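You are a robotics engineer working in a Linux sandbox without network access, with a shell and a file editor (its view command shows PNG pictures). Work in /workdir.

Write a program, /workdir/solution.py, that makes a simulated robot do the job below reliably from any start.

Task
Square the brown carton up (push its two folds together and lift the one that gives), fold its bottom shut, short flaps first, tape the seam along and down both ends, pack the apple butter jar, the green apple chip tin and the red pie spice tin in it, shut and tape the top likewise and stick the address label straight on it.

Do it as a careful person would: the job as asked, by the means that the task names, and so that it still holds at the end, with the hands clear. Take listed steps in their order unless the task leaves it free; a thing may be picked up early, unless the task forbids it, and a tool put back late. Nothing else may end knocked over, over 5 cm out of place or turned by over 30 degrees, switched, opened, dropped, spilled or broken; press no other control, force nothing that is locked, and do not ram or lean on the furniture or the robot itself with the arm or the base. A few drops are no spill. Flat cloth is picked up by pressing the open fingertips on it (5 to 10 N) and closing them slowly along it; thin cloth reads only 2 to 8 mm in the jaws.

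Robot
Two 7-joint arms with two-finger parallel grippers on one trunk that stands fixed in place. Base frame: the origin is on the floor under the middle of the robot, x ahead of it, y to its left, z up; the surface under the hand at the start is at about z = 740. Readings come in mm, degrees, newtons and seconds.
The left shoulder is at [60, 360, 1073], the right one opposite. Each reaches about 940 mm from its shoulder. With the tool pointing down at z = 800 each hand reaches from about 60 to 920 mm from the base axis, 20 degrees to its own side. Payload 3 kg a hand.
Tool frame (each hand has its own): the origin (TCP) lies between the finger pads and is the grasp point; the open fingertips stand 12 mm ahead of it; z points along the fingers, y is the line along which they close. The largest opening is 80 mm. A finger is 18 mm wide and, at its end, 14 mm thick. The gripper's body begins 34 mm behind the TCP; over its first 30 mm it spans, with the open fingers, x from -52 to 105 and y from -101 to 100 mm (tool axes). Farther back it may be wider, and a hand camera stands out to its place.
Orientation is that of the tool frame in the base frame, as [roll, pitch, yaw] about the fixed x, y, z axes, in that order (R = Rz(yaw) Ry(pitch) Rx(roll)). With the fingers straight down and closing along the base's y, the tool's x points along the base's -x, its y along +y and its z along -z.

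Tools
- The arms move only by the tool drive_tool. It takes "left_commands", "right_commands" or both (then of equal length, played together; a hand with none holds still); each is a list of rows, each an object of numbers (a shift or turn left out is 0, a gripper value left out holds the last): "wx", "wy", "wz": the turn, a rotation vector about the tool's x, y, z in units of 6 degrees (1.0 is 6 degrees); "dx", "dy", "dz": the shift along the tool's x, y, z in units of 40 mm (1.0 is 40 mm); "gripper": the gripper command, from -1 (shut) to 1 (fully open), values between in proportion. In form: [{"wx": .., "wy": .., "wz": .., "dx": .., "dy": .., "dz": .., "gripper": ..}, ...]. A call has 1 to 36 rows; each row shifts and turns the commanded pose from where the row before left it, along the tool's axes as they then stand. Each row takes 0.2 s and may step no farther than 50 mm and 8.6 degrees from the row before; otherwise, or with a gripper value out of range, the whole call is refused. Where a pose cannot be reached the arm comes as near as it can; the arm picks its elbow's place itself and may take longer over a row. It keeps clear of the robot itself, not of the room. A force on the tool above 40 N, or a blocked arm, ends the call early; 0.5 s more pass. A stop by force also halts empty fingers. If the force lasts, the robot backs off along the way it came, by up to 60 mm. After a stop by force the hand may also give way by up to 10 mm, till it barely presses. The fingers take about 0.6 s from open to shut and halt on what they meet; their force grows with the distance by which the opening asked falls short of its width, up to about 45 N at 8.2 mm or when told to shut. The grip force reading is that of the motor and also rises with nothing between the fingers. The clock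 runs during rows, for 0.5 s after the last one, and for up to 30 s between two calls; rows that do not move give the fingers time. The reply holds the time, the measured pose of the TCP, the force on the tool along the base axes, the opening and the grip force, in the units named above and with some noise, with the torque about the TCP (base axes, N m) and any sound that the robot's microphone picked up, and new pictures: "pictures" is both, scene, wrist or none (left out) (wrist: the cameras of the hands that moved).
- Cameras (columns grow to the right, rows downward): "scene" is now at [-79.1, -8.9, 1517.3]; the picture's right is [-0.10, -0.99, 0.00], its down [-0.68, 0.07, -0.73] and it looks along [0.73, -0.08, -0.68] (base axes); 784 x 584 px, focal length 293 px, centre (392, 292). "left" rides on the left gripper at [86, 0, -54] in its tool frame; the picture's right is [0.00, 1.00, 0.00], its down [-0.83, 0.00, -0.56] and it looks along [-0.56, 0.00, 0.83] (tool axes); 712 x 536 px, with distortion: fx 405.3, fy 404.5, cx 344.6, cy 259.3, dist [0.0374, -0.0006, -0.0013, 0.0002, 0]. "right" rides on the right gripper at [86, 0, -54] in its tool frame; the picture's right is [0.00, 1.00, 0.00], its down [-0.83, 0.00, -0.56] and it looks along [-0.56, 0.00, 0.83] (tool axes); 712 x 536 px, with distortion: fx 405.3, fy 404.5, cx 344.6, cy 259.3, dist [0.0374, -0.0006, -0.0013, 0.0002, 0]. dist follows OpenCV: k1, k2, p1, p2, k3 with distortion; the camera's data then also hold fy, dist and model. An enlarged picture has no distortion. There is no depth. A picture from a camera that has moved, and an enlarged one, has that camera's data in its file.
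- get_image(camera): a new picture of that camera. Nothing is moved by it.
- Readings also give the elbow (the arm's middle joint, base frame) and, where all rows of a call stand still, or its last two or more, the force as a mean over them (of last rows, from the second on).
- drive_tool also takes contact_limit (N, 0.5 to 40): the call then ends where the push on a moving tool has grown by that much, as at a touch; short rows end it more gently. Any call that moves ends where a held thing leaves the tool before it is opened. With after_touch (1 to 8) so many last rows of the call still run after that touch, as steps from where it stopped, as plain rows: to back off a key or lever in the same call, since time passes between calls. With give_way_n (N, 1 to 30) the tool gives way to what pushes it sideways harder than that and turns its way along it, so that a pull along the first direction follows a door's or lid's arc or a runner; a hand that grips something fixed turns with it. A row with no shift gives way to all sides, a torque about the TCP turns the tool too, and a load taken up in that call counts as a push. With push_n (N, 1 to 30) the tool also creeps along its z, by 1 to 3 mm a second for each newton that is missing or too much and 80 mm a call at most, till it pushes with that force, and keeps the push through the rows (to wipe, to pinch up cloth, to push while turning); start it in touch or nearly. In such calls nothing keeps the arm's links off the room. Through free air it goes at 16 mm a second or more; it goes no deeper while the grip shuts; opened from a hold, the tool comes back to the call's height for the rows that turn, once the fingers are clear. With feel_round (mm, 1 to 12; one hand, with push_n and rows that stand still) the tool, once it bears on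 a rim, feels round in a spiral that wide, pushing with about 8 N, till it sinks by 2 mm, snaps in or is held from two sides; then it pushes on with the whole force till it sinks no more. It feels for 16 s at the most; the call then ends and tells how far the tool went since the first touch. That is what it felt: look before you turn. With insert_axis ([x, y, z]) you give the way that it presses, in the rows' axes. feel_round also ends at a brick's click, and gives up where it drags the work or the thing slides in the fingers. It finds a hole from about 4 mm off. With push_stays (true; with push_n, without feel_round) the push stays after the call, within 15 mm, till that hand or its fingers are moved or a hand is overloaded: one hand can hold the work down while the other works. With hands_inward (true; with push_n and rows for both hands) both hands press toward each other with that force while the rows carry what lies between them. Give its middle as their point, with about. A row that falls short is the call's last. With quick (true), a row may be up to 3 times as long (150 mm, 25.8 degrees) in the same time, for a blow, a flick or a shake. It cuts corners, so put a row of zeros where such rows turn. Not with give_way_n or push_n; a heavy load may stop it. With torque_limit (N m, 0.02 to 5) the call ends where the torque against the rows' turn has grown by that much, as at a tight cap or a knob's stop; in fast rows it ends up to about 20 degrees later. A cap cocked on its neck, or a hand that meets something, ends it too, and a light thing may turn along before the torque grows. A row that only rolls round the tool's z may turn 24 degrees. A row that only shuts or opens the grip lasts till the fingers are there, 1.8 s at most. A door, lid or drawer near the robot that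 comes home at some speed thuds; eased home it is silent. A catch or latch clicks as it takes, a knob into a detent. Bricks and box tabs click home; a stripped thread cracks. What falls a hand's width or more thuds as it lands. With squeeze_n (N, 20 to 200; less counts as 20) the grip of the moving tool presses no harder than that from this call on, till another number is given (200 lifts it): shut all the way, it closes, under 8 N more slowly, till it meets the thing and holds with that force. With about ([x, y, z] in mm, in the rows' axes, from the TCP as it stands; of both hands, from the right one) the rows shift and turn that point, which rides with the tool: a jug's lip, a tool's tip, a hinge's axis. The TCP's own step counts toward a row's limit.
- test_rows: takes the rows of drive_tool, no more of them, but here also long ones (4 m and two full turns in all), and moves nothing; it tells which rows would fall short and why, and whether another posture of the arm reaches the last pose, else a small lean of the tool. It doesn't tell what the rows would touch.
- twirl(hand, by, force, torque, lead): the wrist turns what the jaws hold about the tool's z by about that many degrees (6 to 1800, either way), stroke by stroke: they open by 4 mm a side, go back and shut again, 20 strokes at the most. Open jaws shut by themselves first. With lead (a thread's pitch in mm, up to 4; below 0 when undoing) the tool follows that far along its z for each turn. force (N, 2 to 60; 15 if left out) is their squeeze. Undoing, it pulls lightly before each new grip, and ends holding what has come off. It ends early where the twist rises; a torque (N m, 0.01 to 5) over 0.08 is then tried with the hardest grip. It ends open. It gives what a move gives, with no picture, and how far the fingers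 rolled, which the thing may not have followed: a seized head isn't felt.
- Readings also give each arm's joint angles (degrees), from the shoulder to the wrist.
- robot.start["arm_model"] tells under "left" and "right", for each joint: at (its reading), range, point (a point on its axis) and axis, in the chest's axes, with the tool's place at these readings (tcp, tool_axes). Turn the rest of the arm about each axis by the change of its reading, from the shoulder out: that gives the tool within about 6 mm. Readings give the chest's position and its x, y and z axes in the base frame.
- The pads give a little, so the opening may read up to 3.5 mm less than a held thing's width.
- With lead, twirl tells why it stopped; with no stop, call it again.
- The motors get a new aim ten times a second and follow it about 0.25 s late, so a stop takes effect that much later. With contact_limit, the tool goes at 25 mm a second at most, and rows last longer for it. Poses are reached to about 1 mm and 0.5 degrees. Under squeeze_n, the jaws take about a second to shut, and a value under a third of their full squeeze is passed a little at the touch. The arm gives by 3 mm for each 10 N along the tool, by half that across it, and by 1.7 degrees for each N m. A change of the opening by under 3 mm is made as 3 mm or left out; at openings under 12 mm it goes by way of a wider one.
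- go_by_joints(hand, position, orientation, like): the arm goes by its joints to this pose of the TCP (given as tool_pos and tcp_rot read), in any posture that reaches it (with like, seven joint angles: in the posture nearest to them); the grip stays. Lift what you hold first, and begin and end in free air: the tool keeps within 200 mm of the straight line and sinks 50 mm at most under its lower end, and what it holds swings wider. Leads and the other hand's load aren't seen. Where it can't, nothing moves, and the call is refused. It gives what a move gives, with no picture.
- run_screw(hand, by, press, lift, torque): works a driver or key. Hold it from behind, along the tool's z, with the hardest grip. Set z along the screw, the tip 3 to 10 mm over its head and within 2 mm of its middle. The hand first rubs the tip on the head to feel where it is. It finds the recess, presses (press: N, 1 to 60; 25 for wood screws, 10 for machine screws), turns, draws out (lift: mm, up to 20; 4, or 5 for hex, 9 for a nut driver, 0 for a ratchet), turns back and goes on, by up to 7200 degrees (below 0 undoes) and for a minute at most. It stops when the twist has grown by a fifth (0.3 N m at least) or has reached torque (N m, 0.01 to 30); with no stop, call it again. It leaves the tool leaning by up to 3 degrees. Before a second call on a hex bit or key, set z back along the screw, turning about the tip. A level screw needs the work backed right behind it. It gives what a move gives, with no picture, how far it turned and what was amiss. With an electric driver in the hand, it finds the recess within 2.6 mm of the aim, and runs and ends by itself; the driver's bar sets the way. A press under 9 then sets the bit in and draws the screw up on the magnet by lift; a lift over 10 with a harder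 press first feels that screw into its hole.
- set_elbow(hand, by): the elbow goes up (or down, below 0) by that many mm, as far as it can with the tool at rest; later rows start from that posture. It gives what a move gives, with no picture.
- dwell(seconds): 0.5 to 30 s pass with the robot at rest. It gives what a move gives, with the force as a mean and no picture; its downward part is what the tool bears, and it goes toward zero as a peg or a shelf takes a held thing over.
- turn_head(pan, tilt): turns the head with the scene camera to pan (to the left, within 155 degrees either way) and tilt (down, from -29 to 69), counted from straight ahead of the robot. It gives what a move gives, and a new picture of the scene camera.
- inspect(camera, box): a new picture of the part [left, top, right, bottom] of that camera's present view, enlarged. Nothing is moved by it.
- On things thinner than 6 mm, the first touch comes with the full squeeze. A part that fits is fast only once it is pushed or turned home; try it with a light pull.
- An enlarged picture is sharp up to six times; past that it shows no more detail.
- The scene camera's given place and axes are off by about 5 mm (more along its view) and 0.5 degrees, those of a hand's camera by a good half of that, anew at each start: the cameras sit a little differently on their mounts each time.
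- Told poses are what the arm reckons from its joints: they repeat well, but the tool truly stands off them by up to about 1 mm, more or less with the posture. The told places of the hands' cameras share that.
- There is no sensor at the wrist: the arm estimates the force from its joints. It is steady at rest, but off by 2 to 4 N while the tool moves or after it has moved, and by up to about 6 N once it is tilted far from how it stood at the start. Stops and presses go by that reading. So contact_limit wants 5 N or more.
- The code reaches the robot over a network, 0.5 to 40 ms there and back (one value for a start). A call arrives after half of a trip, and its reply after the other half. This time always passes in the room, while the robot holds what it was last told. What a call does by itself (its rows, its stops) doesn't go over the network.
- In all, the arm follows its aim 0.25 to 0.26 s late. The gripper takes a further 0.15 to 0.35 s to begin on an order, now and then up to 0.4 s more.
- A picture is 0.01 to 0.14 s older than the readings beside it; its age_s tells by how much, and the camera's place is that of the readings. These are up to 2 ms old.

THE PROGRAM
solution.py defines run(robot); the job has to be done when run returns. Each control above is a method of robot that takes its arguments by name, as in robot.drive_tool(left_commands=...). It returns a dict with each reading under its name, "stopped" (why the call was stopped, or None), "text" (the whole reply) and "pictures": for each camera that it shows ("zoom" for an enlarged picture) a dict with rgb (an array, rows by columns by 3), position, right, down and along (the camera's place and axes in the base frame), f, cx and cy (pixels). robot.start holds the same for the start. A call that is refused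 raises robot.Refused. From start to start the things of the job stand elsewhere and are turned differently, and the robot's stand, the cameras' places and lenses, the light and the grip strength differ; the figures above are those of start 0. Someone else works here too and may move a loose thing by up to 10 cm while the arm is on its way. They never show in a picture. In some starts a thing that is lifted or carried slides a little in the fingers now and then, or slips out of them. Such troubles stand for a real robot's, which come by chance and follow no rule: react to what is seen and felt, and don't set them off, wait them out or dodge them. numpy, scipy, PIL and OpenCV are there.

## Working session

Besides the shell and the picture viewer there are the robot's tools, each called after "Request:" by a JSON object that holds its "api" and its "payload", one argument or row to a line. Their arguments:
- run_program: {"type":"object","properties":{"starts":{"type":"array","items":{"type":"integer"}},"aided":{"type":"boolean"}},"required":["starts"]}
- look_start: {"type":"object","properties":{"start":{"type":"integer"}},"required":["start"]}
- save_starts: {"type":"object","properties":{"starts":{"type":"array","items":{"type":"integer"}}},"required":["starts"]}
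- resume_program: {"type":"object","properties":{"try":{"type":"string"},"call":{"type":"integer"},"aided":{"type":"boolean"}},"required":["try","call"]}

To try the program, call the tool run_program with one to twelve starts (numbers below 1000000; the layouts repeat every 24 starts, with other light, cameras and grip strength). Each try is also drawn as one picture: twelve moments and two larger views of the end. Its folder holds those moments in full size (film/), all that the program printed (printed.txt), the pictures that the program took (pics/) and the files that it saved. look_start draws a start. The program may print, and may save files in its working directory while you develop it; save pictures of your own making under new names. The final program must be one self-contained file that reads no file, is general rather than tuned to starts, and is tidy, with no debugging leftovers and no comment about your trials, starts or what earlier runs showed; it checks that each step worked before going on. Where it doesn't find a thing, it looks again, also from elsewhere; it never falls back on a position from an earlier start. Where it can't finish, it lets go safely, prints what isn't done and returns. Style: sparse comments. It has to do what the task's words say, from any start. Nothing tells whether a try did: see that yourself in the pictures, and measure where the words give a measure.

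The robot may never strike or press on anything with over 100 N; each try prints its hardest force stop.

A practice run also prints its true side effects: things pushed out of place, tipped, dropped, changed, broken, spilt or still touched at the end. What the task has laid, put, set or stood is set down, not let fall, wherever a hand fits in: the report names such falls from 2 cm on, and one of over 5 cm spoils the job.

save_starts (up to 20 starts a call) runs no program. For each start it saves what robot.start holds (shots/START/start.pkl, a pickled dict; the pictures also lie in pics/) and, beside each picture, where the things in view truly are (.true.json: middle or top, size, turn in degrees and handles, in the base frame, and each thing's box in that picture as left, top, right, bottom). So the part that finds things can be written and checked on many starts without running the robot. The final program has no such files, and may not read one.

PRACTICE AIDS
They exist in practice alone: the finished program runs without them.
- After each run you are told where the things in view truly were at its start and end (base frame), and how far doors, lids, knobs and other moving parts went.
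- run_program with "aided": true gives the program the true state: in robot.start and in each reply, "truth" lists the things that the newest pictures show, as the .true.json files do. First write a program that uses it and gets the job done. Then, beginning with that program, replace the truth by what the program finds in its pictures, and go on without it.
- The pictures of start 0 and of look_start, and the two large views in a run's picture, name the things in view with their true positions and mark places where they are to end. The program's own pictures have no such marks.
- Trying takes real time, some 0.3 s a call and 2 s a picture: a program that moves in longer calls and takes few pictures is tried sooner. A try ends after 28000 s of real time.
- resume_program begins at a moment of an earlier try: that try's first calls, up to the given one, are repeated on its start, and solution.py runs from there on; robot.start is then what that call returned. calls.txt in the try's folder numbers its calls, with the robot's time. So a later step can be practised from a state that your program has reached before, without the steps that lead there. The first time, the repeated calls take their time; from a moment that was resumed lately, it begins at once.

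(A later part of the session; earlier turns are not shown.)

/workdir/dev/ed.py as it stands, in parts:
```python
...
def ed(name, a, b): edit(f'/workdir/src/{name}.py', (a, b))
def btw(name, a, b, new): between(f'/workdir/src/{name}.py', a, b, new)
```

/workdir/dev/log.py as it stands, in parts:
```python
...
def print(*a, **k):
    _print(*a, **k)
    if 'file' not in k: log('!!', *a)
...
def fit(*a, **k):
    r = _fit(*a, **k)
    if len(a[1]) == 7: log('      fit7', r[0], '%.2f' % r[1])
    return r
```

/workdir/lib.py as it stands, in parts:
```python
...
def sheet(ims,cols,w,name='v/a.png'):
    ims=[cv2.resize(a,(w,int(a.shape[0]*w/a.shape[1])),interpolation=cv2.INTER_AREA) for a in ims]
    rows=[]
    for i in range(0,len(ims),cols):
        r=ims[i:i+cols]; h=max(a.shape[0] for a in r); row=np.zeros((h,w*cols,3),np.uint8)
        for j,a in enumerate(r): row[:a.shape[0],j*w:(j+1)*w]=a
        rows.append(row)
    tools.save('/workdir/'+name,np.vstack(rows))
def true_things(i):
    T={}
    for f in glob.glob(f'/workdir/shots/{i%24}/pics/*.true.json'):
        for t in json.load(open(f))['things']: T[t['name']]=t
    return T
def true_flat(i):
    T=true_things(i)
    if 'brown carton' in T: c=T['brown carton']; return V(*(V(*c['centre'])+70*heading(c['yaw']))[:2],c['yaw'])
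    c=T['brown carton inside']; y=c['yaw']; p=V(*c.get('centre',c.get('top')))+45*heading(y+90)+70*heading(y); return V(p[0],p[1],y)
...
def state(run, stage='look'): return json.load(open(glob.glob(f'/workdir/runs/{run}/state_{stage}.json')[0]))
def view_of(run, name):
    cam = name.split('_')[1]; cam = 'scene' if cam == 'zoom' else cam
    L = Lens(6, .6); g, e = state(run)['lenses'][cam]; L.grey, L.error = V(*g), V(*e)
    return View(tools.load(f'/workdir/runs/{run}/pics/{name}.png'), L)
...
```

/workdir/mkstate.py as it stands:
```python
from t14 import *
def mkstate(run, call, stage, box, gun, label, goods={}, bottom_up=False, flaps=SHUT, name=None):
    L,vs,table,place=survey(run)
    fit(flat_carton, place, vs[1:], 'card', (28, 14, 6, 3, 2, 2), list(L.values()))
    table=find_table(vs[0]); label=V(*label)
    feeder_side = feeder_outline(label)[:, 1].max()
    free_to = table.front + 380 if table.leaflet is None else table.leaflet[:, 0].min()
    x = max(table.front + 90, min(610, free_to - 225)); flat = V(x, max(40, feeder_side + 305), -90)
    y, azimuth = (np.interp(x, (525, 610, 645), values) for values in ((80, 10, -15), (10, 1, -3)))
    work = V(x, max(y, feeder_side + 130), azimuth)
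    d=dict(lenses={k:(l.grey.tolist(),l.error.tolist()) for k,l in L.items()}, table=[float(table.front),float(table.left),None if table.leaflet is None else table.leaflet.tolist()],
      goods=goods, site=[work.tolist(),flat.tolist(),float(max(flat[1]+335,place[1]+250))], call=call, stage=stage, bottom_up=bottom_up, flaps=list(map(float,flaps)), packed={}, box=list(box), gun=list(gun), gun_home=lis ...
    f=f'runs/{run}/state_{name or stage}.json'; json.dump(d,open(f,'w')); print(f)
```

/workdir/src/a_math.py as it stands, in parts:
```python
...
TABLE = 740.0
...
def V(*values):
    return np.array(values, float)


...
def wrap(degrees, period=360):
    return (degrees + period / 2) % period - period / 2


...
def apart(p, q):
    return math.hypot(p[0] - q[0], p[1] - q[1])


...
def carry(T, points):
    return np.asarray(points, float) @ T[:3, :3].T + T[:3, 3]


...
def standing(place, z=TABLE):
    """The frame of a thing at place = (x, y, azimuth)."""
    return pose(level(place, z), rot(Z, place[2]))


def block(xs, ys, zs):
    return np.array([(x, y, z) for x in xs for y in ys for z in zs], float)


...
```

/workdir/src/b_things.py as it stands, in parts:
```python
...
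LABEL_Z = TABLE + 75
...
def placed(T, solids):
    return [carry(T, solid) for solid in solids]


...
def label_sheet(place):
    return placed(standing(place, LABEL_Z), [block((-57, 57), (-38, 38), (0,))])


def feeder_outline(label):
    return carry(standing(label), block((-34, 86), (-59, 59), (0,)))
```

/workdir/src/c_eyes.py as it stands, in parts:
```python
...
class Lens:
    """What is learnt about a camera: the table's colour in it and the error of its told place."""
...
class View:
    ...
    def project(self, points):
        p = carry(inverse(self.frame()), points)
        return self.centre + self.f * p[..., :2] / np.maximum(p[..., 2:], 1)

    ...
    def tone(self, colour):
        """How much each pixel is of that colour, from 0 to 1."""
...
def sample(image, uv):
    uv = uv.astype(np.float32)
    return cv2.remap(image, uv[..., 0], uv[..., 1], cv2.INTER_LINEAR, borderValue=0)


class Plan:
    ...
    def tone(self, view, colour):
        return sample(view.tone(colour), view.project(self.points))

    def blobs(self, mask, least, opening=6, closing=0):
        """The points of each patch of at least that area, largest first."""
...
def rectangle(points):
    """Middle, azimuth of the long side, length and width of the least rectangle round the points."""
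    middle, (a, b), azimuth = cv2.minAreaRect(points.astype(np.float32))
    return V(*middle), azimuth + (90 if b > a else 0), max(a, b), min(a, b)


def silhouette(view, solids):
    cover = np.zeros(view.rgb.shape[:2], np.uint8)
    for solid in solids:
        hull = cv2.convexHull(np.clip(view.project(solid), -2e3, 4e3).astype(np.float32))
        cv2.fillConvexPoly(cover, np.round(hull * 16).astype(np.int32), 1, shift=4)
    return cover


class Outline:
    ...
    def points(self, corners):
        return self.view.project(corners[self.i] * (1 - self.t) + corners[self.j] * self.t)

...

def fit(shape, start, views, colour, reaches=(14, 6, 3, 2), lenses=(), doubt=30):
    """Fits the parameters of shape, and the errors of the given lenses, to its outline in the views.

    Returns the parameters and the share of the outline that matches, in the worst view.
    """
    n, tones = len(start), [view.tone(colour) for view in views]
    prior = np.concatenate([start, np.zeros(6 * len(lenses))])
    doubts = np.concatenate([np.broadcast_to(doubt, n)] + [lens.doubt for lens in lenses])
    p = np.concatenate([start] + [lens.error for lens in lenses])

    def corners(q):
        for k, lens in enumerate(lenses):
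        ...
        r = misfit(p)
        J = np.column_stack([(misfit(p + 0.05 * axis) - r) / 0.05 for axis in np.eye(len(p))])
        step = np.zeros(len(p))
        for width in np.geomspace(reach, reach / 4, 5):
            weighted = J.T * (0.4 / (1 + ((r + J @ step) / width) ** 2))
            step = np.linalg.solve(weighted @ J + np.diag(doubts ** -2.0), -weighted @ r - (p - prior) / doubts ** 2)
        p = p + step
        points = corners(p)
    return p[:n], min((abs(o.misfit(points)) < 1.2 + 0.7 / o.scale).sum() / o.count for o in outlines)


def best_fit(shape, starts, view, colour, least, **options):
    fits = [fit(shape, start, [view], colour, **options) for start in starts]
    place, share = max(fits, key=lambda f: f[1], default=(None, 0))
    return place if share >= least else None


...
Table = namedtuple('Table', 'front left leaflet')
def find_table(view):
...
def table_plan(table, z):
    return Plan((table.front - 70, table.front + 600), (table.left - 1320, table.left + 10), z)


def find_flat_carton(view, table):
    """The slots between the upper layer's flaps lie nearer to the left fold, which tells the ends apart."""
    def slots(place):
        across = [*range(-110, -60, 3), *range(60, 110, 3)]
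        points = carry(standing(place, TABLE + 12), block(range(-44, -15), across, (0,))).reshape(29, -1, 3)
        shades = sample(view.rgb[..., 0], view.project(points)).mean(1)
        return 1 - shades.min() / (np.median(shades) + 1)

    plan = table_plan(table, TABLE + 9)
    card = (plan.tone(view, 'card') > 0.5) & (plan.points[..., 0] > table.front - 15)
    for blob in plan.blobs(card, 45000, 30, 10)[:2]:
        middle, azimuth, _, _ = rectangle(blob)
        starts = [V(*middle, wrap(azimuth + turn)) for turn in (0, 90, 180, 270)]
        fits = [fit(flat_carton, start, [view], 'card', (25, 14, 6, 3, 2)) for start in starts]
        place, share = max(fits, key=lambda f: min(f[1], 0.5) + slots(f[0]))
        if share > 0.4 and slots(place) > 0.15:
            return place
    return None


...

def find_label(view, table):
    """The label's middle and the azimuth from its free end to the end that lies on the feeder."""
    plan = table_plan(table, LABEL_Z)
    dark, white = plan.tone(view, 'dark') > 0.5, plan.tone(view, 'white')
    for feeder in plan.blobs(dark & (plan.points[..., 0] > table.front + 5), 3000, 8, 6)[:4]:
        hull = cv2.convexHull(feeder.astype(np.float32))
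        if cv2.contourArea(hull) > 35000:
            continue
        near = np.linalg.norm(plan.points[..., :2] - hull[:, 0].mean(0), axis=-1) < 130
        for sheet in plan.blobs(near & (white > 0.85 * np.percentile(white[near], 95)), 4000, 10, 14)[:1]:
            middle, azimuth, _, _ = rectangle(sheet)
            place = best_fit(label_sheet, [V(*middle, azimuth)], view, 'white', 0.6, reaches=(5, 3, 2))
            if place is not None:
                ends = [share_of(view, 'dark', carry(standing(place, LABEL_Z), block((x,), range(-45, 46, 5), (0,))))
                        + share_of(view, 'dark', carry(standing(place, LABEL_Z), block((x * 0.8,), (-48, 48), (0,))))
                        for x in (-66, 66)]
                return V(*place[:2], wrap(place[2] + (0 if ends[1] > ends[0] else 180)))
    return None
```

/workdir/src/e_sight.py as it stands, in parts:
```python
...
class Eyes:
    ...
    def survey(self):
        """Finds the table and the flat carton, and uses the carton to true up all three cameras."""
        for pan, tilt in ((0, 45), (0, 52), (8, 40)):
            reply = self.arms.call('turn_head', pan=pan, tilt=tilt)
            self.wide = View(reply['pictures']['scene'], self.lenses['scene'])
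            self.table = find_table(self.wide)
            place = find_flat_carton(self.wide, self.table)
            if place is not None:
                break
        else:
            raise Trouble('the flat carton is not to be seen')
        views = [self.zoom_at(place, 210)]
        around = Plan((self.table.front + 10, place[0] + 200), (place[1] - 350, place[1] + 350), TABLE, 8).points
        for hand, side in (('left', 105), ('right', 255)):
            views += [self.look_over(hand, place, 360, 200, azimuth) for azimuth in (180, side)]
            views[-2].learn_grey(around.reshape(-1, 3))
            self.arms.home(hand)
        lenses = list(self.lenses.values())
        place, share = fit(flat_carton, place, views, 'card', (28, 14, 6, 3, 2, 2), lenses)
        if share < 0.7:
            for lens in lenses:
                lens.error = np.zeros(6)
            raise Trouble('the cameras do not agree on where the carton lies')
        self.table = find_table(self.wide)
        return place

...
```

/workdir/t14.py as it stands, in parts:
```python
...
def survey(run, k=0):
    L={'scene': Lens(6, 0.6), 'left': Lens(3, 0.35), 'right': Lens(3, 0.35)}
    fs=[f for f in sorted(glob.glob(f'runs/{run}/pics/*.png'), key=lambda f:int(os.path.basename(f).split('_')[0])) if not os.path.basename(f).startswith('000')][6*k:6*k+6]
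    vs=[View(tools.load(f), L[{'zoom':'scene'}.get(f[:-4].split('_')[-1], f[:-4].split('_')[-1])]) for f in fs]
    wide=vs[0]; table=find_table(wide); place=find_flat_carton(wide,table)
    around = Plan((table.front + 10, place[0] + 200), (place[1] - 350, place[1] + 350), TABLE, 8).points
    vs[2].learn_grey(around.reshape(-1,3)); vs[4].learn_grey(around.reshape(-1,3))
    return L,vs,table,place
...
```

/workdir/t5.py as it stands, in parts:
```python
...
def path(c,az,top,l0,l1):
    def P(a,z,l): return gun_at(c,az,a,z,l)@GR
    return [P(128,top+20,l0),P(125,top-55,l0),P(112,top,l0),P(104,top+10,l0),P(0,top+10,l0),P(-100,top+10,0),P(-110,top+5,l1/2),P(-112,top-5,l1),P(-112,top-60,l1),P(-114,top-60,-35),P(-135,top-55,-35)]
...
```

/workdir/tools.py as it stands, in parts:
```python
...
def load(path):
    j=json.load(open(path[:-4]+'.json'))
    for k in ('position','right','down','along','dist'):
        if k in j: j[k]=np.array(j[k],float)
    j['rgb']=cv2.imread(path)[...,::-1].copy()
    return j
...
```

Request:
{"api": "resume_program", "payload": {
  "try": "079_start126",
  "call": 429,
  "aided": false
}}

```text
start 126: the program ran to its end; ended at 905 s after 4 calls; force stops 0; side effects: none; picture: runs/081_start126/film.png
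truly, at the start (base frame, mm): brown carton middle [648.0, 80.0, 742.0], turned -72.0 degrees; apple butter jar middle [591.0, 297.0, 773.0], turned 178.0 degrees; brown carton inside top [606.0, 66.0, 813.0], turned -72.0 degrees; green apple chip tin middle [807.0, 351.0, 775.0], turned -105.0 degrees; red pie spice tin middle [728.0, 383.0, 767.0], turned 83.0 degrees; address label middle [542.0, -258.0, 815.0], turned -107.0 degrees; label feeder middle [566.0, -266.0, 777.0], turned -107.0 degrees; brown carton back bottom flap middle [609.0, -80.0, 751.0], turned to 0.0 degrees (shut 90.0, open 0.0); brown carton back wall middle [691.0, -53.0, 751.0], turned to 178.0 degrees (shut 90.0, open 0.0); brown carton front bottom flap middle [566.0, 53.0, 742.0], turned to 0.0 degrees (shut 90.0, open 0.0); brown carton left bottom flap middle [560.0, 83.0, 748.0], turned to 0.0 degrees (shut 90.0, open 0.0); brown carton back top flap middle [774.0, -26.0, 751.0], turned to 0.0 degrees (shut 90.0, open 0.0); brown carton left wall middle [639.0, 108.0, 748.0], turned to 2.0 degrees (shut 90.0, open 0.0); brown carton front top flap middle [730.0, 107.0, 742.0], turned to 0.0 degrees (shut 90.0, open 0.0); red tape gun middle [722.0, -434.0, 769.0], turned -12.0 degrees; brown carton left top flap middle [717.0, 134.0, 748.0], turned to 0.0 degrees (shut 90.0, open 0.0)
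truly, at the end (base frame, mm): brown carton middle [630.0, -153.0, 843.0], turned 66.0 degrees; apple butter jar middle [726.0, 464.0, 773.0], turned 178.0 degrees; green apple chip tin middle [505.0, 465.0, 775.0], turned -105.0 degrees; red pie spice tin middle [630.0, 508.0, 767.0], turned 76.0 degrees; address label middle [542.0, -258.0, 815.0], turned -107.0 degrees; brown carton left top flap middle [588.0, -56.0, 928.0], turned to 29.1 degrees (shut 90.0, open 0.0); brown carton left wall middle [659.0, -87.0, 945.0], turned to 89.9 degrees (shut 90.0, open 0.0); brown carton back top flap middle [609.0, 13.0, 844.0], turned to 1.3 degrees (shut 90.0, open 0.0); brown carton front top flap middle [551.0, -118.0, 843.0], turned to 0.7 degrees (shut 90.0, open 0.0); brown carton back wall middle [688.0, -22.0, 844.0], turned to 90.1 degrees (shut 90.0, open 0.0); brown carton front bottom flap middle [709.0, -159.0, 844.0], turned to 47.5 degrees (shut 90.0, open 0.0); brown carton right top flap middle [584.0, -54.0, 743.0], turned to 1.3 degrees (shut 90.0, open 0.0); brown carton right bottom flap middle [704.0, -107.0, 777.0], turned to 86.6 degrees (shut 90.0, open 0.0); brown carton right wall middle [659.0, -87.0, 742.0], turned to 89.9 degrees (shut 90.0, open 0.0); label feeder middle [566.0, -266.0, 777.0], turned -107.0 degrees
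truly, parts that move: brown carton back bottom flap turns from 90 (shut) to 0 (open) degrees: 0 at the start, 0 to 48.3 on the way, 48.3 at the end; brown carton back wall turns from 90 (shut) to 0 (open) degrees: 178 at the start, 90.1 to 178 on the way, 90.1 at the end; brown carton front bottom flap turns from 90 (shut) to 0 (open) degrees: 0 at the start, 0 to 47.5 on the way, 47.5 at the end; brown carton left bottom flap turns from 90 (shut) to 0 (open) degrees: 0 at the start, 0 to 0 on the way, 0 at the end; brown carton back top flap turns from 90 (shut) to 0 (open) degrees: 0 at the start, 0 to 1.3 on the way, 1.3 at the end; brown carton left wall turns from 90 (shut) to 0 (open) degrees: 2 at the start, 2 to 89.9 on the way, 89.9 at the end; brown carton front top flap turns from 90 (shut) to 0 (open) degrees: 0 at the start, 0 to 0.7 on the way, 0.7 at the end; brown carton left top flap turns from 90 (shut) to 0 (open) degrees: 0 at the start, 0 to 29.1 on the way, 29.1 at the end
[ 21.9  31.6 -39.9  21.3  60.9 121.1 -67.3] [-13.5 -24.6   0.6 147.3   0.3  57.  -13. ]
left 22 [  1.4  11.5  39.8 123.4 -86.3  35.9  19.3] every row is in reach
Pinch(hand='left', skew=0)
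```

```bash
cd /workdir && cp runs/079_start126/state_tape2.json runs/079_start126/state_look.json; ls runs/079_start126/pics | grep png | tail -12 | tr '\n' ' '; cat > t12.py <<'E'
from lib import *
run='079_start126'
s=state(run); t=s['table']; table=Table(t[0],t[1],None)
names=sorted((os.path.basename(f)[:-4] for f in glob.glob(f'runs/{run}/pics/*.png')),key=lambda s:int(s.split('_')[0]))
for n in names[5:12]+names[-8:]:
    v=view_of(run,n)
    if 'zoom' in n: print(n,find_label(v,table))
sheet([np.clip(view_of(run,n).rgb,0,255).astype(np.uint8) for n in names[-2:]],2,700)
E
python3 t12.py
```

```text
423_right.png 462_zoom.png 464_left.png 468_left.png 471_zoom.png 473_left.png 475_zoom.png 477_right.png 497_zoom.png 499_right.png 518_zoom.png 520_right.png 017_zoom [ 541.8 -257.   162.4]
018_zoom [ 541.8 -257.   162.4]
019_zoom None
471_zoom None
475_zoom [ 541.8 -257.   162.3]
497_zoom [ 541.9 -257.1  162.3]
518_zoom [ 541.8 -256.9  162.4]
```

View /workdir/v/a.png

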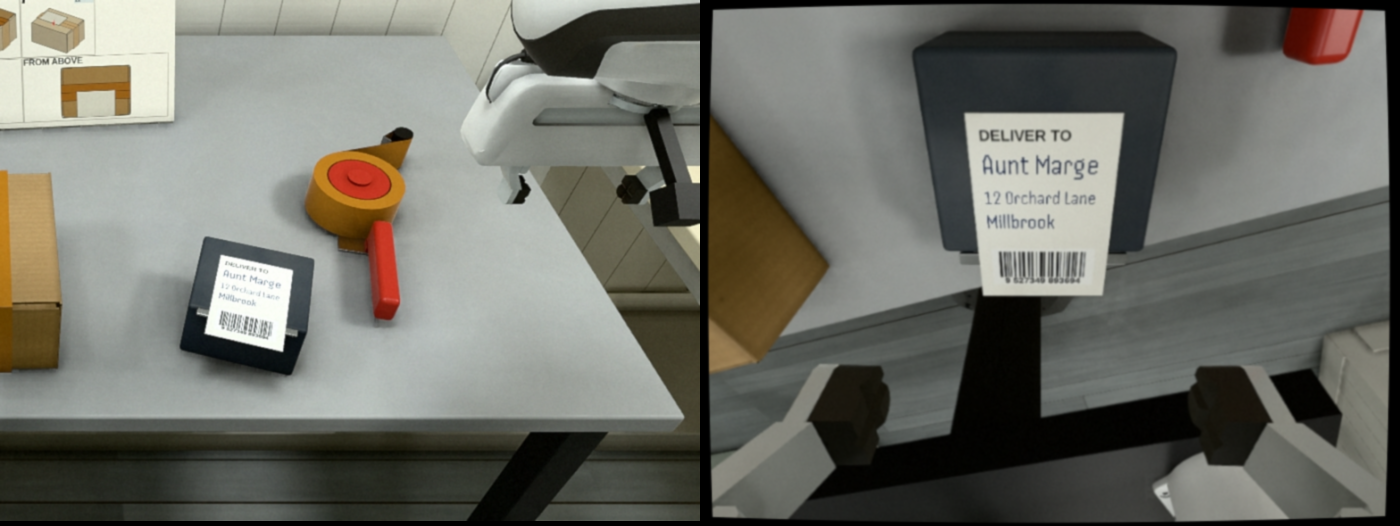

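```bash
cd /workdir && cat > dev/e1.py <<'E'
from ed import *
ed('b_things','''def feeder_outline(label):
    return carry(standing(label), block((-34, 86), (-59, 59), (0,)))
''','''def feeder(label):
    return placed(standing(label), [block((-34, 86), (-59, 59), (0, LABEL_Z - TABLE))])
''')
btw('c_eyes','''def find_label(view, table):''','''    return None
''','''def find_label(view, table):
    """The label's middle and the azimuth from its free end to the end that lies on the feeder."""
    def on_feeder(place):
        return view.tone('dark')[silhouette(view, feeder(place)) > silhouette(view, label_sheet(place))].mean()

    plan = table_plan(table, LABEL_Z)
    dark, white = plan.tone(view, 'dark') > 0.5, plan.tone(view, 'white')
    for blob in plan.blobs(dark & (plan.points[..., 0] > table.front + 5), 3000, 8, 6)[:4]:
        hull = cv2.convexHull(blob.astype(np.float32))
        if cv2.contourArea(hull) > 35000:
            continue
        near = np.linalg.norm(plan.points[..., :2] - hull[:, 0].mean(0), axis=-1) < 130
        for sheet in plan.blobs(near & (white > 0.85 * np.percentile(white[near], 95)), 4000, 10, 14)[:1]:
            middle, azimuth, _, _ = rectangle(sheet)
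            place = best_fit(label_sheet, [V(*middle, azimuth)], view, 'white', 0.6, reaches=(5, 3, 2))
            if place is not None:
                return max((V(*place[:2], wrap(place[2] + turn)) for turn in (0, 180)), key=on_feeder)
''')
E
cat dev/ed.py; cd dev && python3 e1.py; cd ..; tail -24 src/c_eyes.py; grep -n feeder_outline src/*.py *.py | grep -v solution
```

```text
def edit(f, *pairs):
    s=open(f).read()
    for a,b in pairs:
        assert s.count(a)==1, (f,a,s.count(a))
        s=s.replace(a,b)
    open(f,'w').write(s)
def between(f,a,b,new):
    s=open(f).read(); i=s.index(a); j=s.index(b,i) if b else len(s)
    open(f,'w').write(s[:i]+new+s[j:])

def ed(name, a, b): edit(f'/workdir/src/{name}.py', (a, b))
def btw(name, a, b, new): between(f'/workdir/src/{name}.py', a, b, new)
            if 100 < np.linalg.norm(way) < 165 and rectangle(handle)[2] > 100:
                azimuth = azimuth_of(way) + wrap(rectangle(handle)[1] - azimuth_of(way), 180)
                starts.append(V(*(hub.mean(0) - (rot(Z, azimuth) @ V(37, 9, 0))[:2]), azimuth))
    return best_fit(gun_red_parts, starts, view, 'red', 0.6)


def find_label(view, table):
    """The label's middle and the azimuth from its free end to the end that lies on the feeder."""
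    def on_feeder(place):
        return view.tone('dark')[silhouette(view, feeder(place)) > silhouette(view, label_sheet(place))].mean()

    plan = table_plan(table, LABEL_Z)
    dark, white = plan.tone(view, 'dark') > 0.5, plan.tone(view, 'white')
    for blob in plan.blobs(dark & (plan.points[..., 0] > table.front + 5), 3000, 8, 6)[:4]:
        hull = cv2.convexHull(blob.astype(np.float32))
        if cv2.contourArea(hull) > 35000:
            continue
        near = np.linalg.norm(plan.points[..., :2] - hull[:, 0].mean(0), axis=-1) < 130
        for sheet in plan.blobs(near & (white > 0.85 * np.percentile(white[near], 95)), 4000, 10, 14)[:1]:
            middle, azimuth, _, _ = rectangle(sheet)
            place = best_fit(label_sheet, [V(*middle, azimuth)], view, 'white', 0.6, reaches=(5, 3, 2))
            if place is not None:
                return max((V(*place[:2], wrap(place[2] + turn)) for turn in (0, 180)), key=on_feeder)
    return None
src/f_job.py:73:    feeder_side = feeder_outline(job.label)[:, 1].max()
src/i_tape.py:47:    outline = cv2.convexHull(np.vstack([feeder_outline(job.label), *label_sheet(job.label)])[:, :2].astype(np.float32))
mkstate.py:6:    feeder_side = feeder_outline(label)[:, 1].max()
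```

```bash
cd /workdir && cat > dev/e1.py <<'E'
from ed import *
ed('f_job','feeder_outline(job.label)[:, 1].max()','feeder(job.label)[0][:, 1].max()')
ed('i_tape','np.vstack([feeder_outline(job.label), *label_sheet(job.label)])','np.vstack(feeder(job.label) + label_sheet(job.label))')
ed('c_eyes','lenses=(), doubt=30):','lenses=(), doubt=30, slack=1.2):')
ed('c_eyes','Returns the parameters and the share of the outline that matches, in the worst view.','Returns the parameters and the share of the outline that matches within slack mm, in the worst view.')
ed('c_eyes','< 1.2 + 0.7 / o.scale','< slack + 0.7 / o.scale')
ed('e_sight',"(28, 14, 6, 3, 2, 2), lenses)","(28, 14, 6, 3, 3, 3), lenses, slack=3)")
E
cd dev && python3 e1.py; cd ..; sed -i 's/feeder_outline(label)\[:, 1\]/feeder(label)[0][:, 1]/' mkstate.py
cat > t15.py <<'E'
from t14 import *
from multiprocessing import Pool
cv2.setNumThreads(1)
def one(run):
    n=int(run.split('start')[1])
    try: L,vs,table,place=survey(run)
    except Exception as e: return f'{run} ERR {e}'
    p,share=fit(flat_carton, place, vs[1:], 'card', (28, 14, 6, 3, 3, 3), list(L.values()), slack=3)
    table=find_table(vs[0])
    fs=[f for f in sorted(glob.glob(f'runs/{run}/pics/*_zoom.png'), key=lambda f:int(os.path.basename(f).split('_')[0]))][1:3]
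    v=View(tools.load(fs[1]),L['scene']); lab=find_label(v,table); T=true_things(n)['address label']
    if lab is None: return f'{run} {share:.2f} no label'
    sc=[v.tone('dark')[silhouette(v, feeder(q)) > silhouette(v, label_sheet(q))].mean() for q in (lab,lab+V(0,0,180))]
    return f'{run[:3]}/{n} {share:.2f} d{np.abs(p-true_flat(n)).max():.1f} lab {apart(lab,T["centre"]):.0f} {wrap(lab[2]-T["yaw"]-90):.0f} {sc[0]:.2f}/{sc[1]:.2f}'
runs=sorted(os.path.basename(d) for p in ('061','070','075','077','079') for d in glob.glob(f'runs/{p}_start*'))
with Pool(6) as P: print(' | '.join(P.map(one,runs)))
E
nproc; time python3 t15.py
```

```text
2multiprocessing.pool.RemoteTraceback: 
"""
Traceback (most recent call last):
  File "/workdir/t15.py", line 11, in one
    v=View(tools.load(fs[1]),L['scene']); lab=find_label(v,table); T=true_things(n)['address label']
                      ~~^^^
IndexError: list index out of range
"""

The above exception was the direct cause of the following exception:

Traceback (most recent call last):
  File "/workdir/t15.py", line 16, in <module>
    with Pool(6) as P: print(' | '.join(P.map(one,runs)))
                                        ~~~~~^^^^^^^^^^
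IndexError: list index out of range

real	0m30.316s
user	0m56.306s
sys	0m3.034s
```

```bash
cd /workdir && sed -i 's/tools.load(fs\[1\])/tools.load(fs[0])/; s/Pool(6)/Pool(2)/' t15.py && time python3 t15.py
```

```text
061/1 1.00 d0.7 lab 2 -0 0.53/0.27 | 061/10 1.00 d0.2 lab 1 0 0.63/0.34 | 061/11 1.00 d0.6 lab 3 0 0.35/0.12 | 061/12 1.00 d0.9 lab 2 0 0.83/0.51 | 061/13 1.00 d1.4 lab 2 0 0.83/0.50 | 061/14 1.00 d0.9 lab 2 0 0.72/0.38 | 061/4 1.00 d1.1 lab 2 -0 0.86/0.51 | 061/5 1.00 d0.8 lab 0 -0 0.77/0.42 | 061/6 1.00 d0.4 lab 1 -0 0.85/0.49 | 061/7 1.00 d1.2 lab 2 -1 0.70/0.40 | 061/8 1.00 d0.6 lab 1 -0 0.83/0.48 | 061/9 1.00 d0.2 lab 1 -0 0.80/0.43 | 070/0 1.00 d0.4 lab 1 0 0.85/0.46 | 070/14 1.00 d1.1 lab 2 0 0.72/0.38 | 070/15 1.00 d0.4 lab 1 -0 0.78/0.45 | 070/16 1.00 d1.2 lab 2 -1 0.78/0.45 | 070/17 1.00 d1.4 lab 3 -0 0.75/0.43 | 070/18 1.00 d0.7 lab 1 0 0.83/0.48 | 070/19 1.00 d0.9 lab 1 -0 0.82/0.45 | 070/20 1.00 d0.6 lab 2 -0 0.81/0.46 | 070/21 1.00 d0.4 lab 2 1 0.57/0.29 | 070/22 0.94 d0.8 lab 2 0 0.70/0.40 | 070/23 1.00 d0.6 lab 1 0 0.76/0.42 | 070/9 1.00 d0.1 lab 2 -0 0.80/0.43 | 075/25 0.98 d1.0 lab 2 -0 0.73/0.40 | 075/26 1.00 d0.7 lab 1 -0 0.82/0.47 | 075/27 1.00 d0.8 lab 1 -0 0.86/0.49 | 075/28 1.00 d1.3 lab 3 -0 0.80/0.47 | 075/30 1.00 d0.1 lab 0 -0 0.84/0.49 | 075/32 1.00 d1.0 lab 2 -0 0.67/0.38 | 075/33 0.99 d1.4 lab 6 0 0.52/0.19 | 075/34 1.00 d0.6 lab 1 0 0.86/0.53 | 075/36 1.00 d0.9 lab 2 0 0.51/0.23 | 075/44 1.00 d1.0 lab 1 -1 0.86/0.51 | 075/46 1.00 d0.8 lab 0 -0 0.76/0.46 | 075/47 1.00 d1.8 lab 2 0 0.74/0.41 | 077_start29 ERR 'NoneType' object is not subscriptable | 077/31 1.00 d0.5 lab 1 -1 0.85/0.51 | 077/35 1.00 d1.2 lab 0 -0 0.80/0.44 | 077/37 1.00 d1.6 lab 1 0 0.83/0.50 | 077/38 1.00 d0.7 lab 1 -0 0.83/0.48 | 077/40 0.99 d0.6 lab 5 -0 0.40/0.16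 | 077/41 0.99 d0.3 lab 2 -0 0.65/0.36 | 077/42 1.00 d0.5 lab 2 0 0.83/0.48 | 077/45 0.98 d0.7 lab 1 1 0.52/0.26 | 077/54 1.00 d0.8 lab 2 -0 0.48/0.19 | 077/56 1.00 d0.9 lab 1 -0 0.42/0.20 | 077/71 1.00 d1.3 lab 2 0 0.80/0.45 | 079/120 0.99 d0.7 lab 1 0 0.65/0.34 | 079_start121 0.99 no label | 079/122 1.00 d0.8 lab 1 -0 0.81/0.45 | 079/123 1.00 d1.0 lab 1 -0 0.70/0.38 | 079/124 1.00 d0.2 lab 1 -0 0.76/0.45 | 079/125 1.00 d0.7 lab 1 -0 0.87/0.49 | 079/126 1.00 d1.1 lab 1 -1 0.80/0.45 | 079/127 1.00 d1.1 lab 2 -0 0.75/0.41 | 079/128 1.00 d1.7 lab 1 -0 0.62/0.36 | 079/129 1.00 d0.9 lab 2 0 0.84/0.50 | 079/130 1.00 d0.5 lab 1 -0 0.84/0.52 | 079/131 1.00 d0.9 lab 1 -0 0.73/0.44
real	0m31.872s
user	0m56.912s
sys	0m2.641s
```

```bash
cd /workdir && cat > t12.py <<'E'
from lib import *
def test(f,n):
    view=View(tools.load(f),Lens(6,.6)); table=find_table(view)
    def slots(place):
        across = [*range(-110, -60, 3), *range(60, 110, 3)]
        points = carry(standing(place, TABLE + 12), block(range(-44, -15), across, (0,))).reshape(29, -1, 3)
        shades = sample(view.rgb[..., 0], view.project(points)).mean(1)
        return 1 - shades.min() / (np.median(shades) + 1)
    plan = table_plan(table, TABLE + 9)
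    card = (plan.tone(view, 'card') > 0.5) & (plan.points[..., 0] > table.front - 15)
    out=[]
    for blob in plan.blobs(card, 45000, 30, 10)[:1]:
        middle, azimuth, _, _ = rectangle(blob)
        starts = [V(*middle, wrap(azimuth + turn)) for turn in (0, 90, 180, 270)]
        fits = [fit(flat_carton, start, [view], 'card', (25, 14, 6, 3, 2)) for start in starts]
        fits.sort(key=lambda f: -min(f[1], 0.5) - slots(f[0]))
        out=[f'{s:.2f}/{slots(p):.2f}' for p,s in fits[:2]]+['ok' if abs(wrap(fits[0][0][2]-true_flat(n)[2]))<5 else 'WRONG']
    return out
res=[]
for d in sorted(d for p in ('061','070','075','077','079') for d in glob.glob(f'runs/{p}_start*')):
    n=int(d.split('start')[1])
    f=sorted(glob.glob(d+'/pics/*_scene.png'),key=lambda f:int(os.path.basename(f).split('_')[0]))[1]
    res.append(f'{d[5:8]}/{n} '+' '.join(test(f,n)))
print(' | '.join(res))
E
python3 t12.py; ls runs/077_start29/pics | head -20 | tr '\n' ' '
```

```text
061/1 1.00/0.37 1.00/0.01 ok | 061/10 0.98/0.43 0.92/0.01 ok | 061/11 1.00/0.27 1.00/0.01 ok | 061/12 1.00/0.35 0.98/0.01 ok | 061/13 1.00/0.29 0.99/0.01 ok | 061/14 1.00/0.48 0.99/0.01 ok | 061/4 1.00/0.30 0.99/0.01 ok | 061/5 1.00/0.21 1.00/0.01 ok | 061/6 1.00/0.50 1.00/0.01 ok | 061/7 1.00/0.31 0.95/0.01 ok | 061/8 1.00/0.42 0.59/0.03 ok | 061/9 0.99/0.32 1.00/0.02 ok | 070/0 1.00/0.34 1.00/0.01 ok | 070/14 1.00/0.41 0.99/0.01 ok | 070/15 1.00/0.27 1.00/0.01 ok | 070/16 0.96/0.30 0.98/0.01 ok | 070/17 1.00/0.26 1.00/0.01 ok | 070/18 1.00/0.44 0.97/0.01 ok | 070/19 1.00/0.38 1.00/0.01 ok | 070/20 1.00/0.39 0.98/0.01 ok | 070/21 1.00/0.22 0.99/0.01 ok | 070/22 0.89/0.32 0.84/0.01 ok | 070/23 1.00/0.34 1.00/0.01 ok | 070/9 0.99/0.32 1.00/0.02 ok | 075/25 1.00/0.35 1.00/0.01 ok | 075/26 1.00/0.48 1.00/0.01 ok | 075/27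 1.00/0.30 1.00/0.01 ok | 075/28 1.00/0.39 0.99/0.01 ok | 075/30 1.00/0.31 1.00/0.01 ok | 075/32 1.00/0.31 1.00/0.01 ok | 075/33 0.99/0.37 0.92/0.02 ok | 075/34 1.00/0.33 0.98/0.02 ok | 075/36 1.00/0.34 1.00/0.01 ok | 075/44 1.00/0.36 1.00/0.01 ok | 075/46 1.00/0.45 0.99/0.01 ok | 075/47 1.00/0.26 1.00/0.01 ok | 077/29 1.00/0.14 1.00/0.01 ok | 077/31 1.00/0.43 1.00/0.01 ok | 077/35 1.00/0.28 1.00/0.01 ok | 077/37 1.00/0.27 0.99/0.01 ok | 077/38 1.00/0.29 1.00/0.01 ok | 077/40 0.99/0.32 0.99/0.01 ok | 077/41 0.98/0.25 1.00/0.01 ok | 077/42 1.00/0.30 1.00/0.01 ok | 077/45 1.00/0.39 0.93/0.01 ok | 077/54 1.00/0.31 1.00/0.02 ok | 077/56 1.00/0.34 1.00/0.01 ok | 077/71 1.00/0.22 1.00/0.01 ok | 079/120 1.00/0.29 1.00/0.01 ok | 079/121 1.00/0.35 0.99/0.01 ok | 079/122 0.97/0.39 0.85/0.01 ok | 079/123 1.00/0.39 1.00/0.01 ok | 079/124 1.00/0.30 1.00/0.01 ok | 079/125 1.00/0.28 0.92/0.01 ok | 079/126 1.00/0.23 1.00/0.02 ok | 079/127 1.00/0.42 1.00/0.01 ok | 079/128 1.00/0.31 1.00/0.01 ok | 079/129 1.00/0.37 1.00/0.01 ok | 079/130 1.00/0.42 0.99/0.01 ok | 079/131 1.00/0.37 1.00/0.01 ok
000_left.json 000_left.png 000_right.json 000_right.png 000_scene.json 000_scene.png 002_scene.json 002_scene.png 003_scene.json 003_scene.png 004_zoom.json 004_zoom.png 006_left.json 006_left.png 009_left.json 009_left.png 014_right.json 014_right.png 016_right.json 016_right.png 
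```

```bash
cd /workdir && sed -i 's/slots(place) > 0.15/slots(place) > 0.07/' src/c_eyes.py && cat > t12.py <<'E'
from lib import *
ims=[]
for n in (56,71,54,29,41,31,42,35,37):
    run=f'078_start{n}'
    fs=sorted(glob.glob(f'runs/{run}/pics/*.png'),key=lambda f:int(os.path.basename(f).split('_')[0]))[-3:]
    print(n,[os.path.basename(f) for f in fs], json.load(open(f'runs/{run}/state_drop.json'))['call'])
    im=cv2.cvtColor(cv2.imread(fs[0]),cv2.COLOR_BGR2RGB).copy(); cv2.putText(im,str(n),(10,40),0,1.3,(255,0,0),3); ims.append(im)
sheet(ims,3,520)
E
python3 t12.py; cat dev/x21.py
```

```text
56 ['202_zoom.png', '203_zoom.png', '205_right.png'] 173
71 ['217_zoom.png', '218_zoom.png', '220_right.png'] 187
54 ['206_zoom.png', '207_zoom.png', '209_right.png'] 178
29 ['242_zoom.png', '243_zoom.png', '245_right.png'] 210
41 ['199_zoom.png', '200_zoom.png', '202_right.png'] 172
31 ['209_zoom.png', '210_zoom.png', '212_right.png'] 180
42 ['201_zoom.png', '202_zoom.png', '204_right.png'] 173
35 ['221_zoom.png', '222_zoom.png', '224_right.png'] 189
37 ['201_zoom.png', '202_zoom.png', '205_right.png'] 173

DROPS = [([703, -289], 0.5), ([633, -301], 1.0), ([543, -258], 1.33), ([603, -239], 1.66), ([579, -166], 2.0), ([593, -270], 2.5), ([627, -299], 3.0), ([542, -213], 4.0), ([700, -249], 4.5), ([574, -332], 1.85), ([568, -320], 2.2), ([706, -255], 4.75)]
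def drop_gun(job):
    arms = job.arms
    w = min(DROPS, key=lambda d: apart(d[0], job.label))[1]
    locate_standing(job, SPRUNG, SHUT, close=True)
    job.attempt(take_gun)
    hold_flaps(job)
    top = job.rim() + 1.75
    g = gun_way(job)
    way = g + [roller_at(job, 140, top + 45, -4), roller_at(job, -60, top + 80, 0), g[2]]
    k = int(w)
    arms.go('right', way[:k + 1] + [between(way[k], way[k + 1], w - k)], step=25, turn=6)
    arms.grip('right', 50, wait=10)
    arms.let_go()
    job.eyes.zoom_across(job.eyes.table.left - 1300, 100); job.eyes.zoom_across(-300, job.eyes.table.left)
    job.eyes.look_over('right', (800, -200), 420, 230); arms.home()
    print('dropped at', w)
def run(robot):
    job = run_stages(robot, None, 'fold1')
    drop_gun(job)
    dump(job, 'drop', job.arms.robot.n)
    print('call', job.arms.robot.n)
STATE, BASE = None, 0
```

View /workdir/v/a.png

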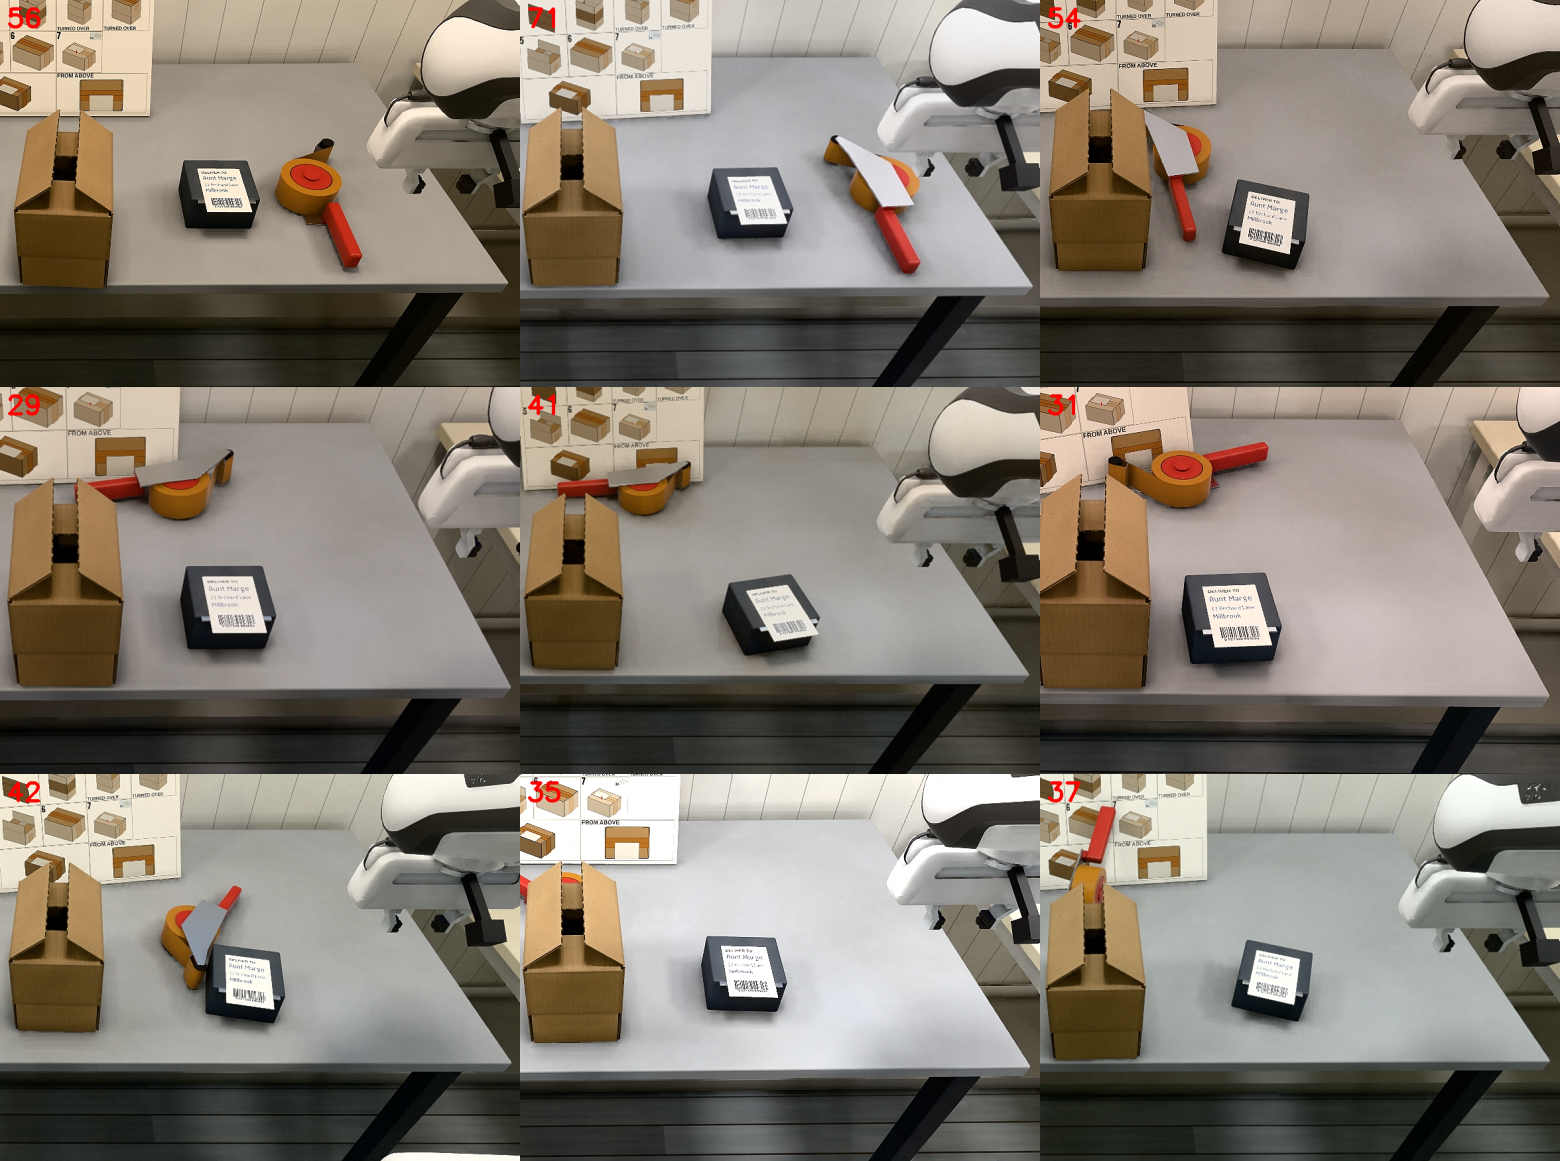

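```bash
cd /workdir && cat > t12.py <<'E'
from lib import *
ims=[]
for run in ('061_start1','070_start0','075_start26'):
    fs=sorted(glob.glob(f'runs/{run}/pics/*.png'),key=lambda f:int(os.path.basename(f).split('_')[0]))
    z=[f for f in fs if 'zoom' in f][-2:]; r=[f for f in fs if 'right' in f][-1:]
    print(run,[os.path.basename(f) for f in z+r], state(run)['table'])
    for f in z+r: ims.append(cv2.cvtColor(cv2.imread(f),cv2.COLOR_BGR2RGB))
sheet(ims,3,520)
E
python3 t12.py | cut -c1-600; grep -H "left the tool" runs/0[67]*/log.txt | grep -v '!!' | grep -v Trouble | grep "|r" | cut -c1-190
```

```text
061_start1 ['498_zoom.png', '499_zoom.png', '505_right.png'] [556.0, 496.0, None]
070_start0 ['485_zoom.png', '486_zoom.png', '492_right.png'] [508.0, 496.0, [[1124.0, 96.0], [1068.0, 96.0], [948.0, 80.0], [928.0, 76.0], [928.0, 60.0], [936.0, -20.0], [944.0, -92.0], [956.0, -180.0], [988.0, -184.0], [1028.0, -188.0], [1092.0, -188.0], [1124.0, -136.0]]]
075_start26 ['253_zoom.png', '254_zoom.png', '200_right.png'] [504.0, 596.0, [[1120.0, 112.0], [1048.0, 112.0], [928.0, 104.0], [912.0, -100.0], [912.0, -124.0], [916.0, -152.0], [984.0, -160.0], [1032.0, -160.0], [1112.0, -140.0], [1120.0, -136.0]]]
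runs/061_start1/log.txt:189 [435.6] drive put_gun_down:1844>put_gun_down:1310 |r p689.0,-241.3,1124.8 F-2.2,-3.4,-1.8 o0.0 g19 q18,23,-29,93,69,95,45 STOP stopped in row 14 (right hand): the
runs/070_start0/log.txt:402 [885.9] drive put_gun_down:1948>put_gun_down:1412 |r p657.9,-208.7,1078.3 F-2.4,0.0,-0.1 o0.0 g35 q1,19,-5,104,66,87,47 STOP stopped in row 12 (right hand): the h
runs/070_start9/log.txt:364 [768.3] drive tape_seam:1578>take_gun:1397 |r p500.6,-555.5,857.5 F-0.2,0.6,-1.3 T-0.13,0.14,0.06 o0.0 g18 q-0,11,-19,146,39,13,-59 STOP stopped in row 7 (right h
runs/073_start0/log.txt:403 [886.1] drive exp:2001>put_gun_down:1426 |r p657.4,-212.6,1075.6 F-2.5,-0.3,0.2 T-0.07,-0.23,-0.18 o0.0 g34 q1,20,-5,103,65,87,47 STOP stopped in row 12 (right ha
runs/075_start26/log.txt:172 [382.9] drive tape_seam:1595>run_tape:1519 |r p777.7,17.4,1139.6 F-1.0,-1.3,0.8 T-0.16,-0.16,-0.16 o0.0 g31 q21,41,-8,69,86,73,70 STOP stopped in row 10 (right h
runs/075_start26/log.txt:173 [383.9] drive tape_seam:1597>leave_seam:1552 |r p777.7,17.4,1139.3 F-0.7,-1.4,0.9 T-0.15,-0.15,-0.14 o0.0 g31 q21,41,-8,69,86,73,70 STOP stopped in row 1 (right 
runs/075_start44/log.txt:165 [368.8] drive tape_seam:1592>take_gun:1411 |r p744.1,-463.5,846.7 F2.0,0.8,-2.5 T-0.03,0.00,0.08 o0.0 g21 q8,38,-17,104,24,27,-22 STOP stopped in row 6 (right ha
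```

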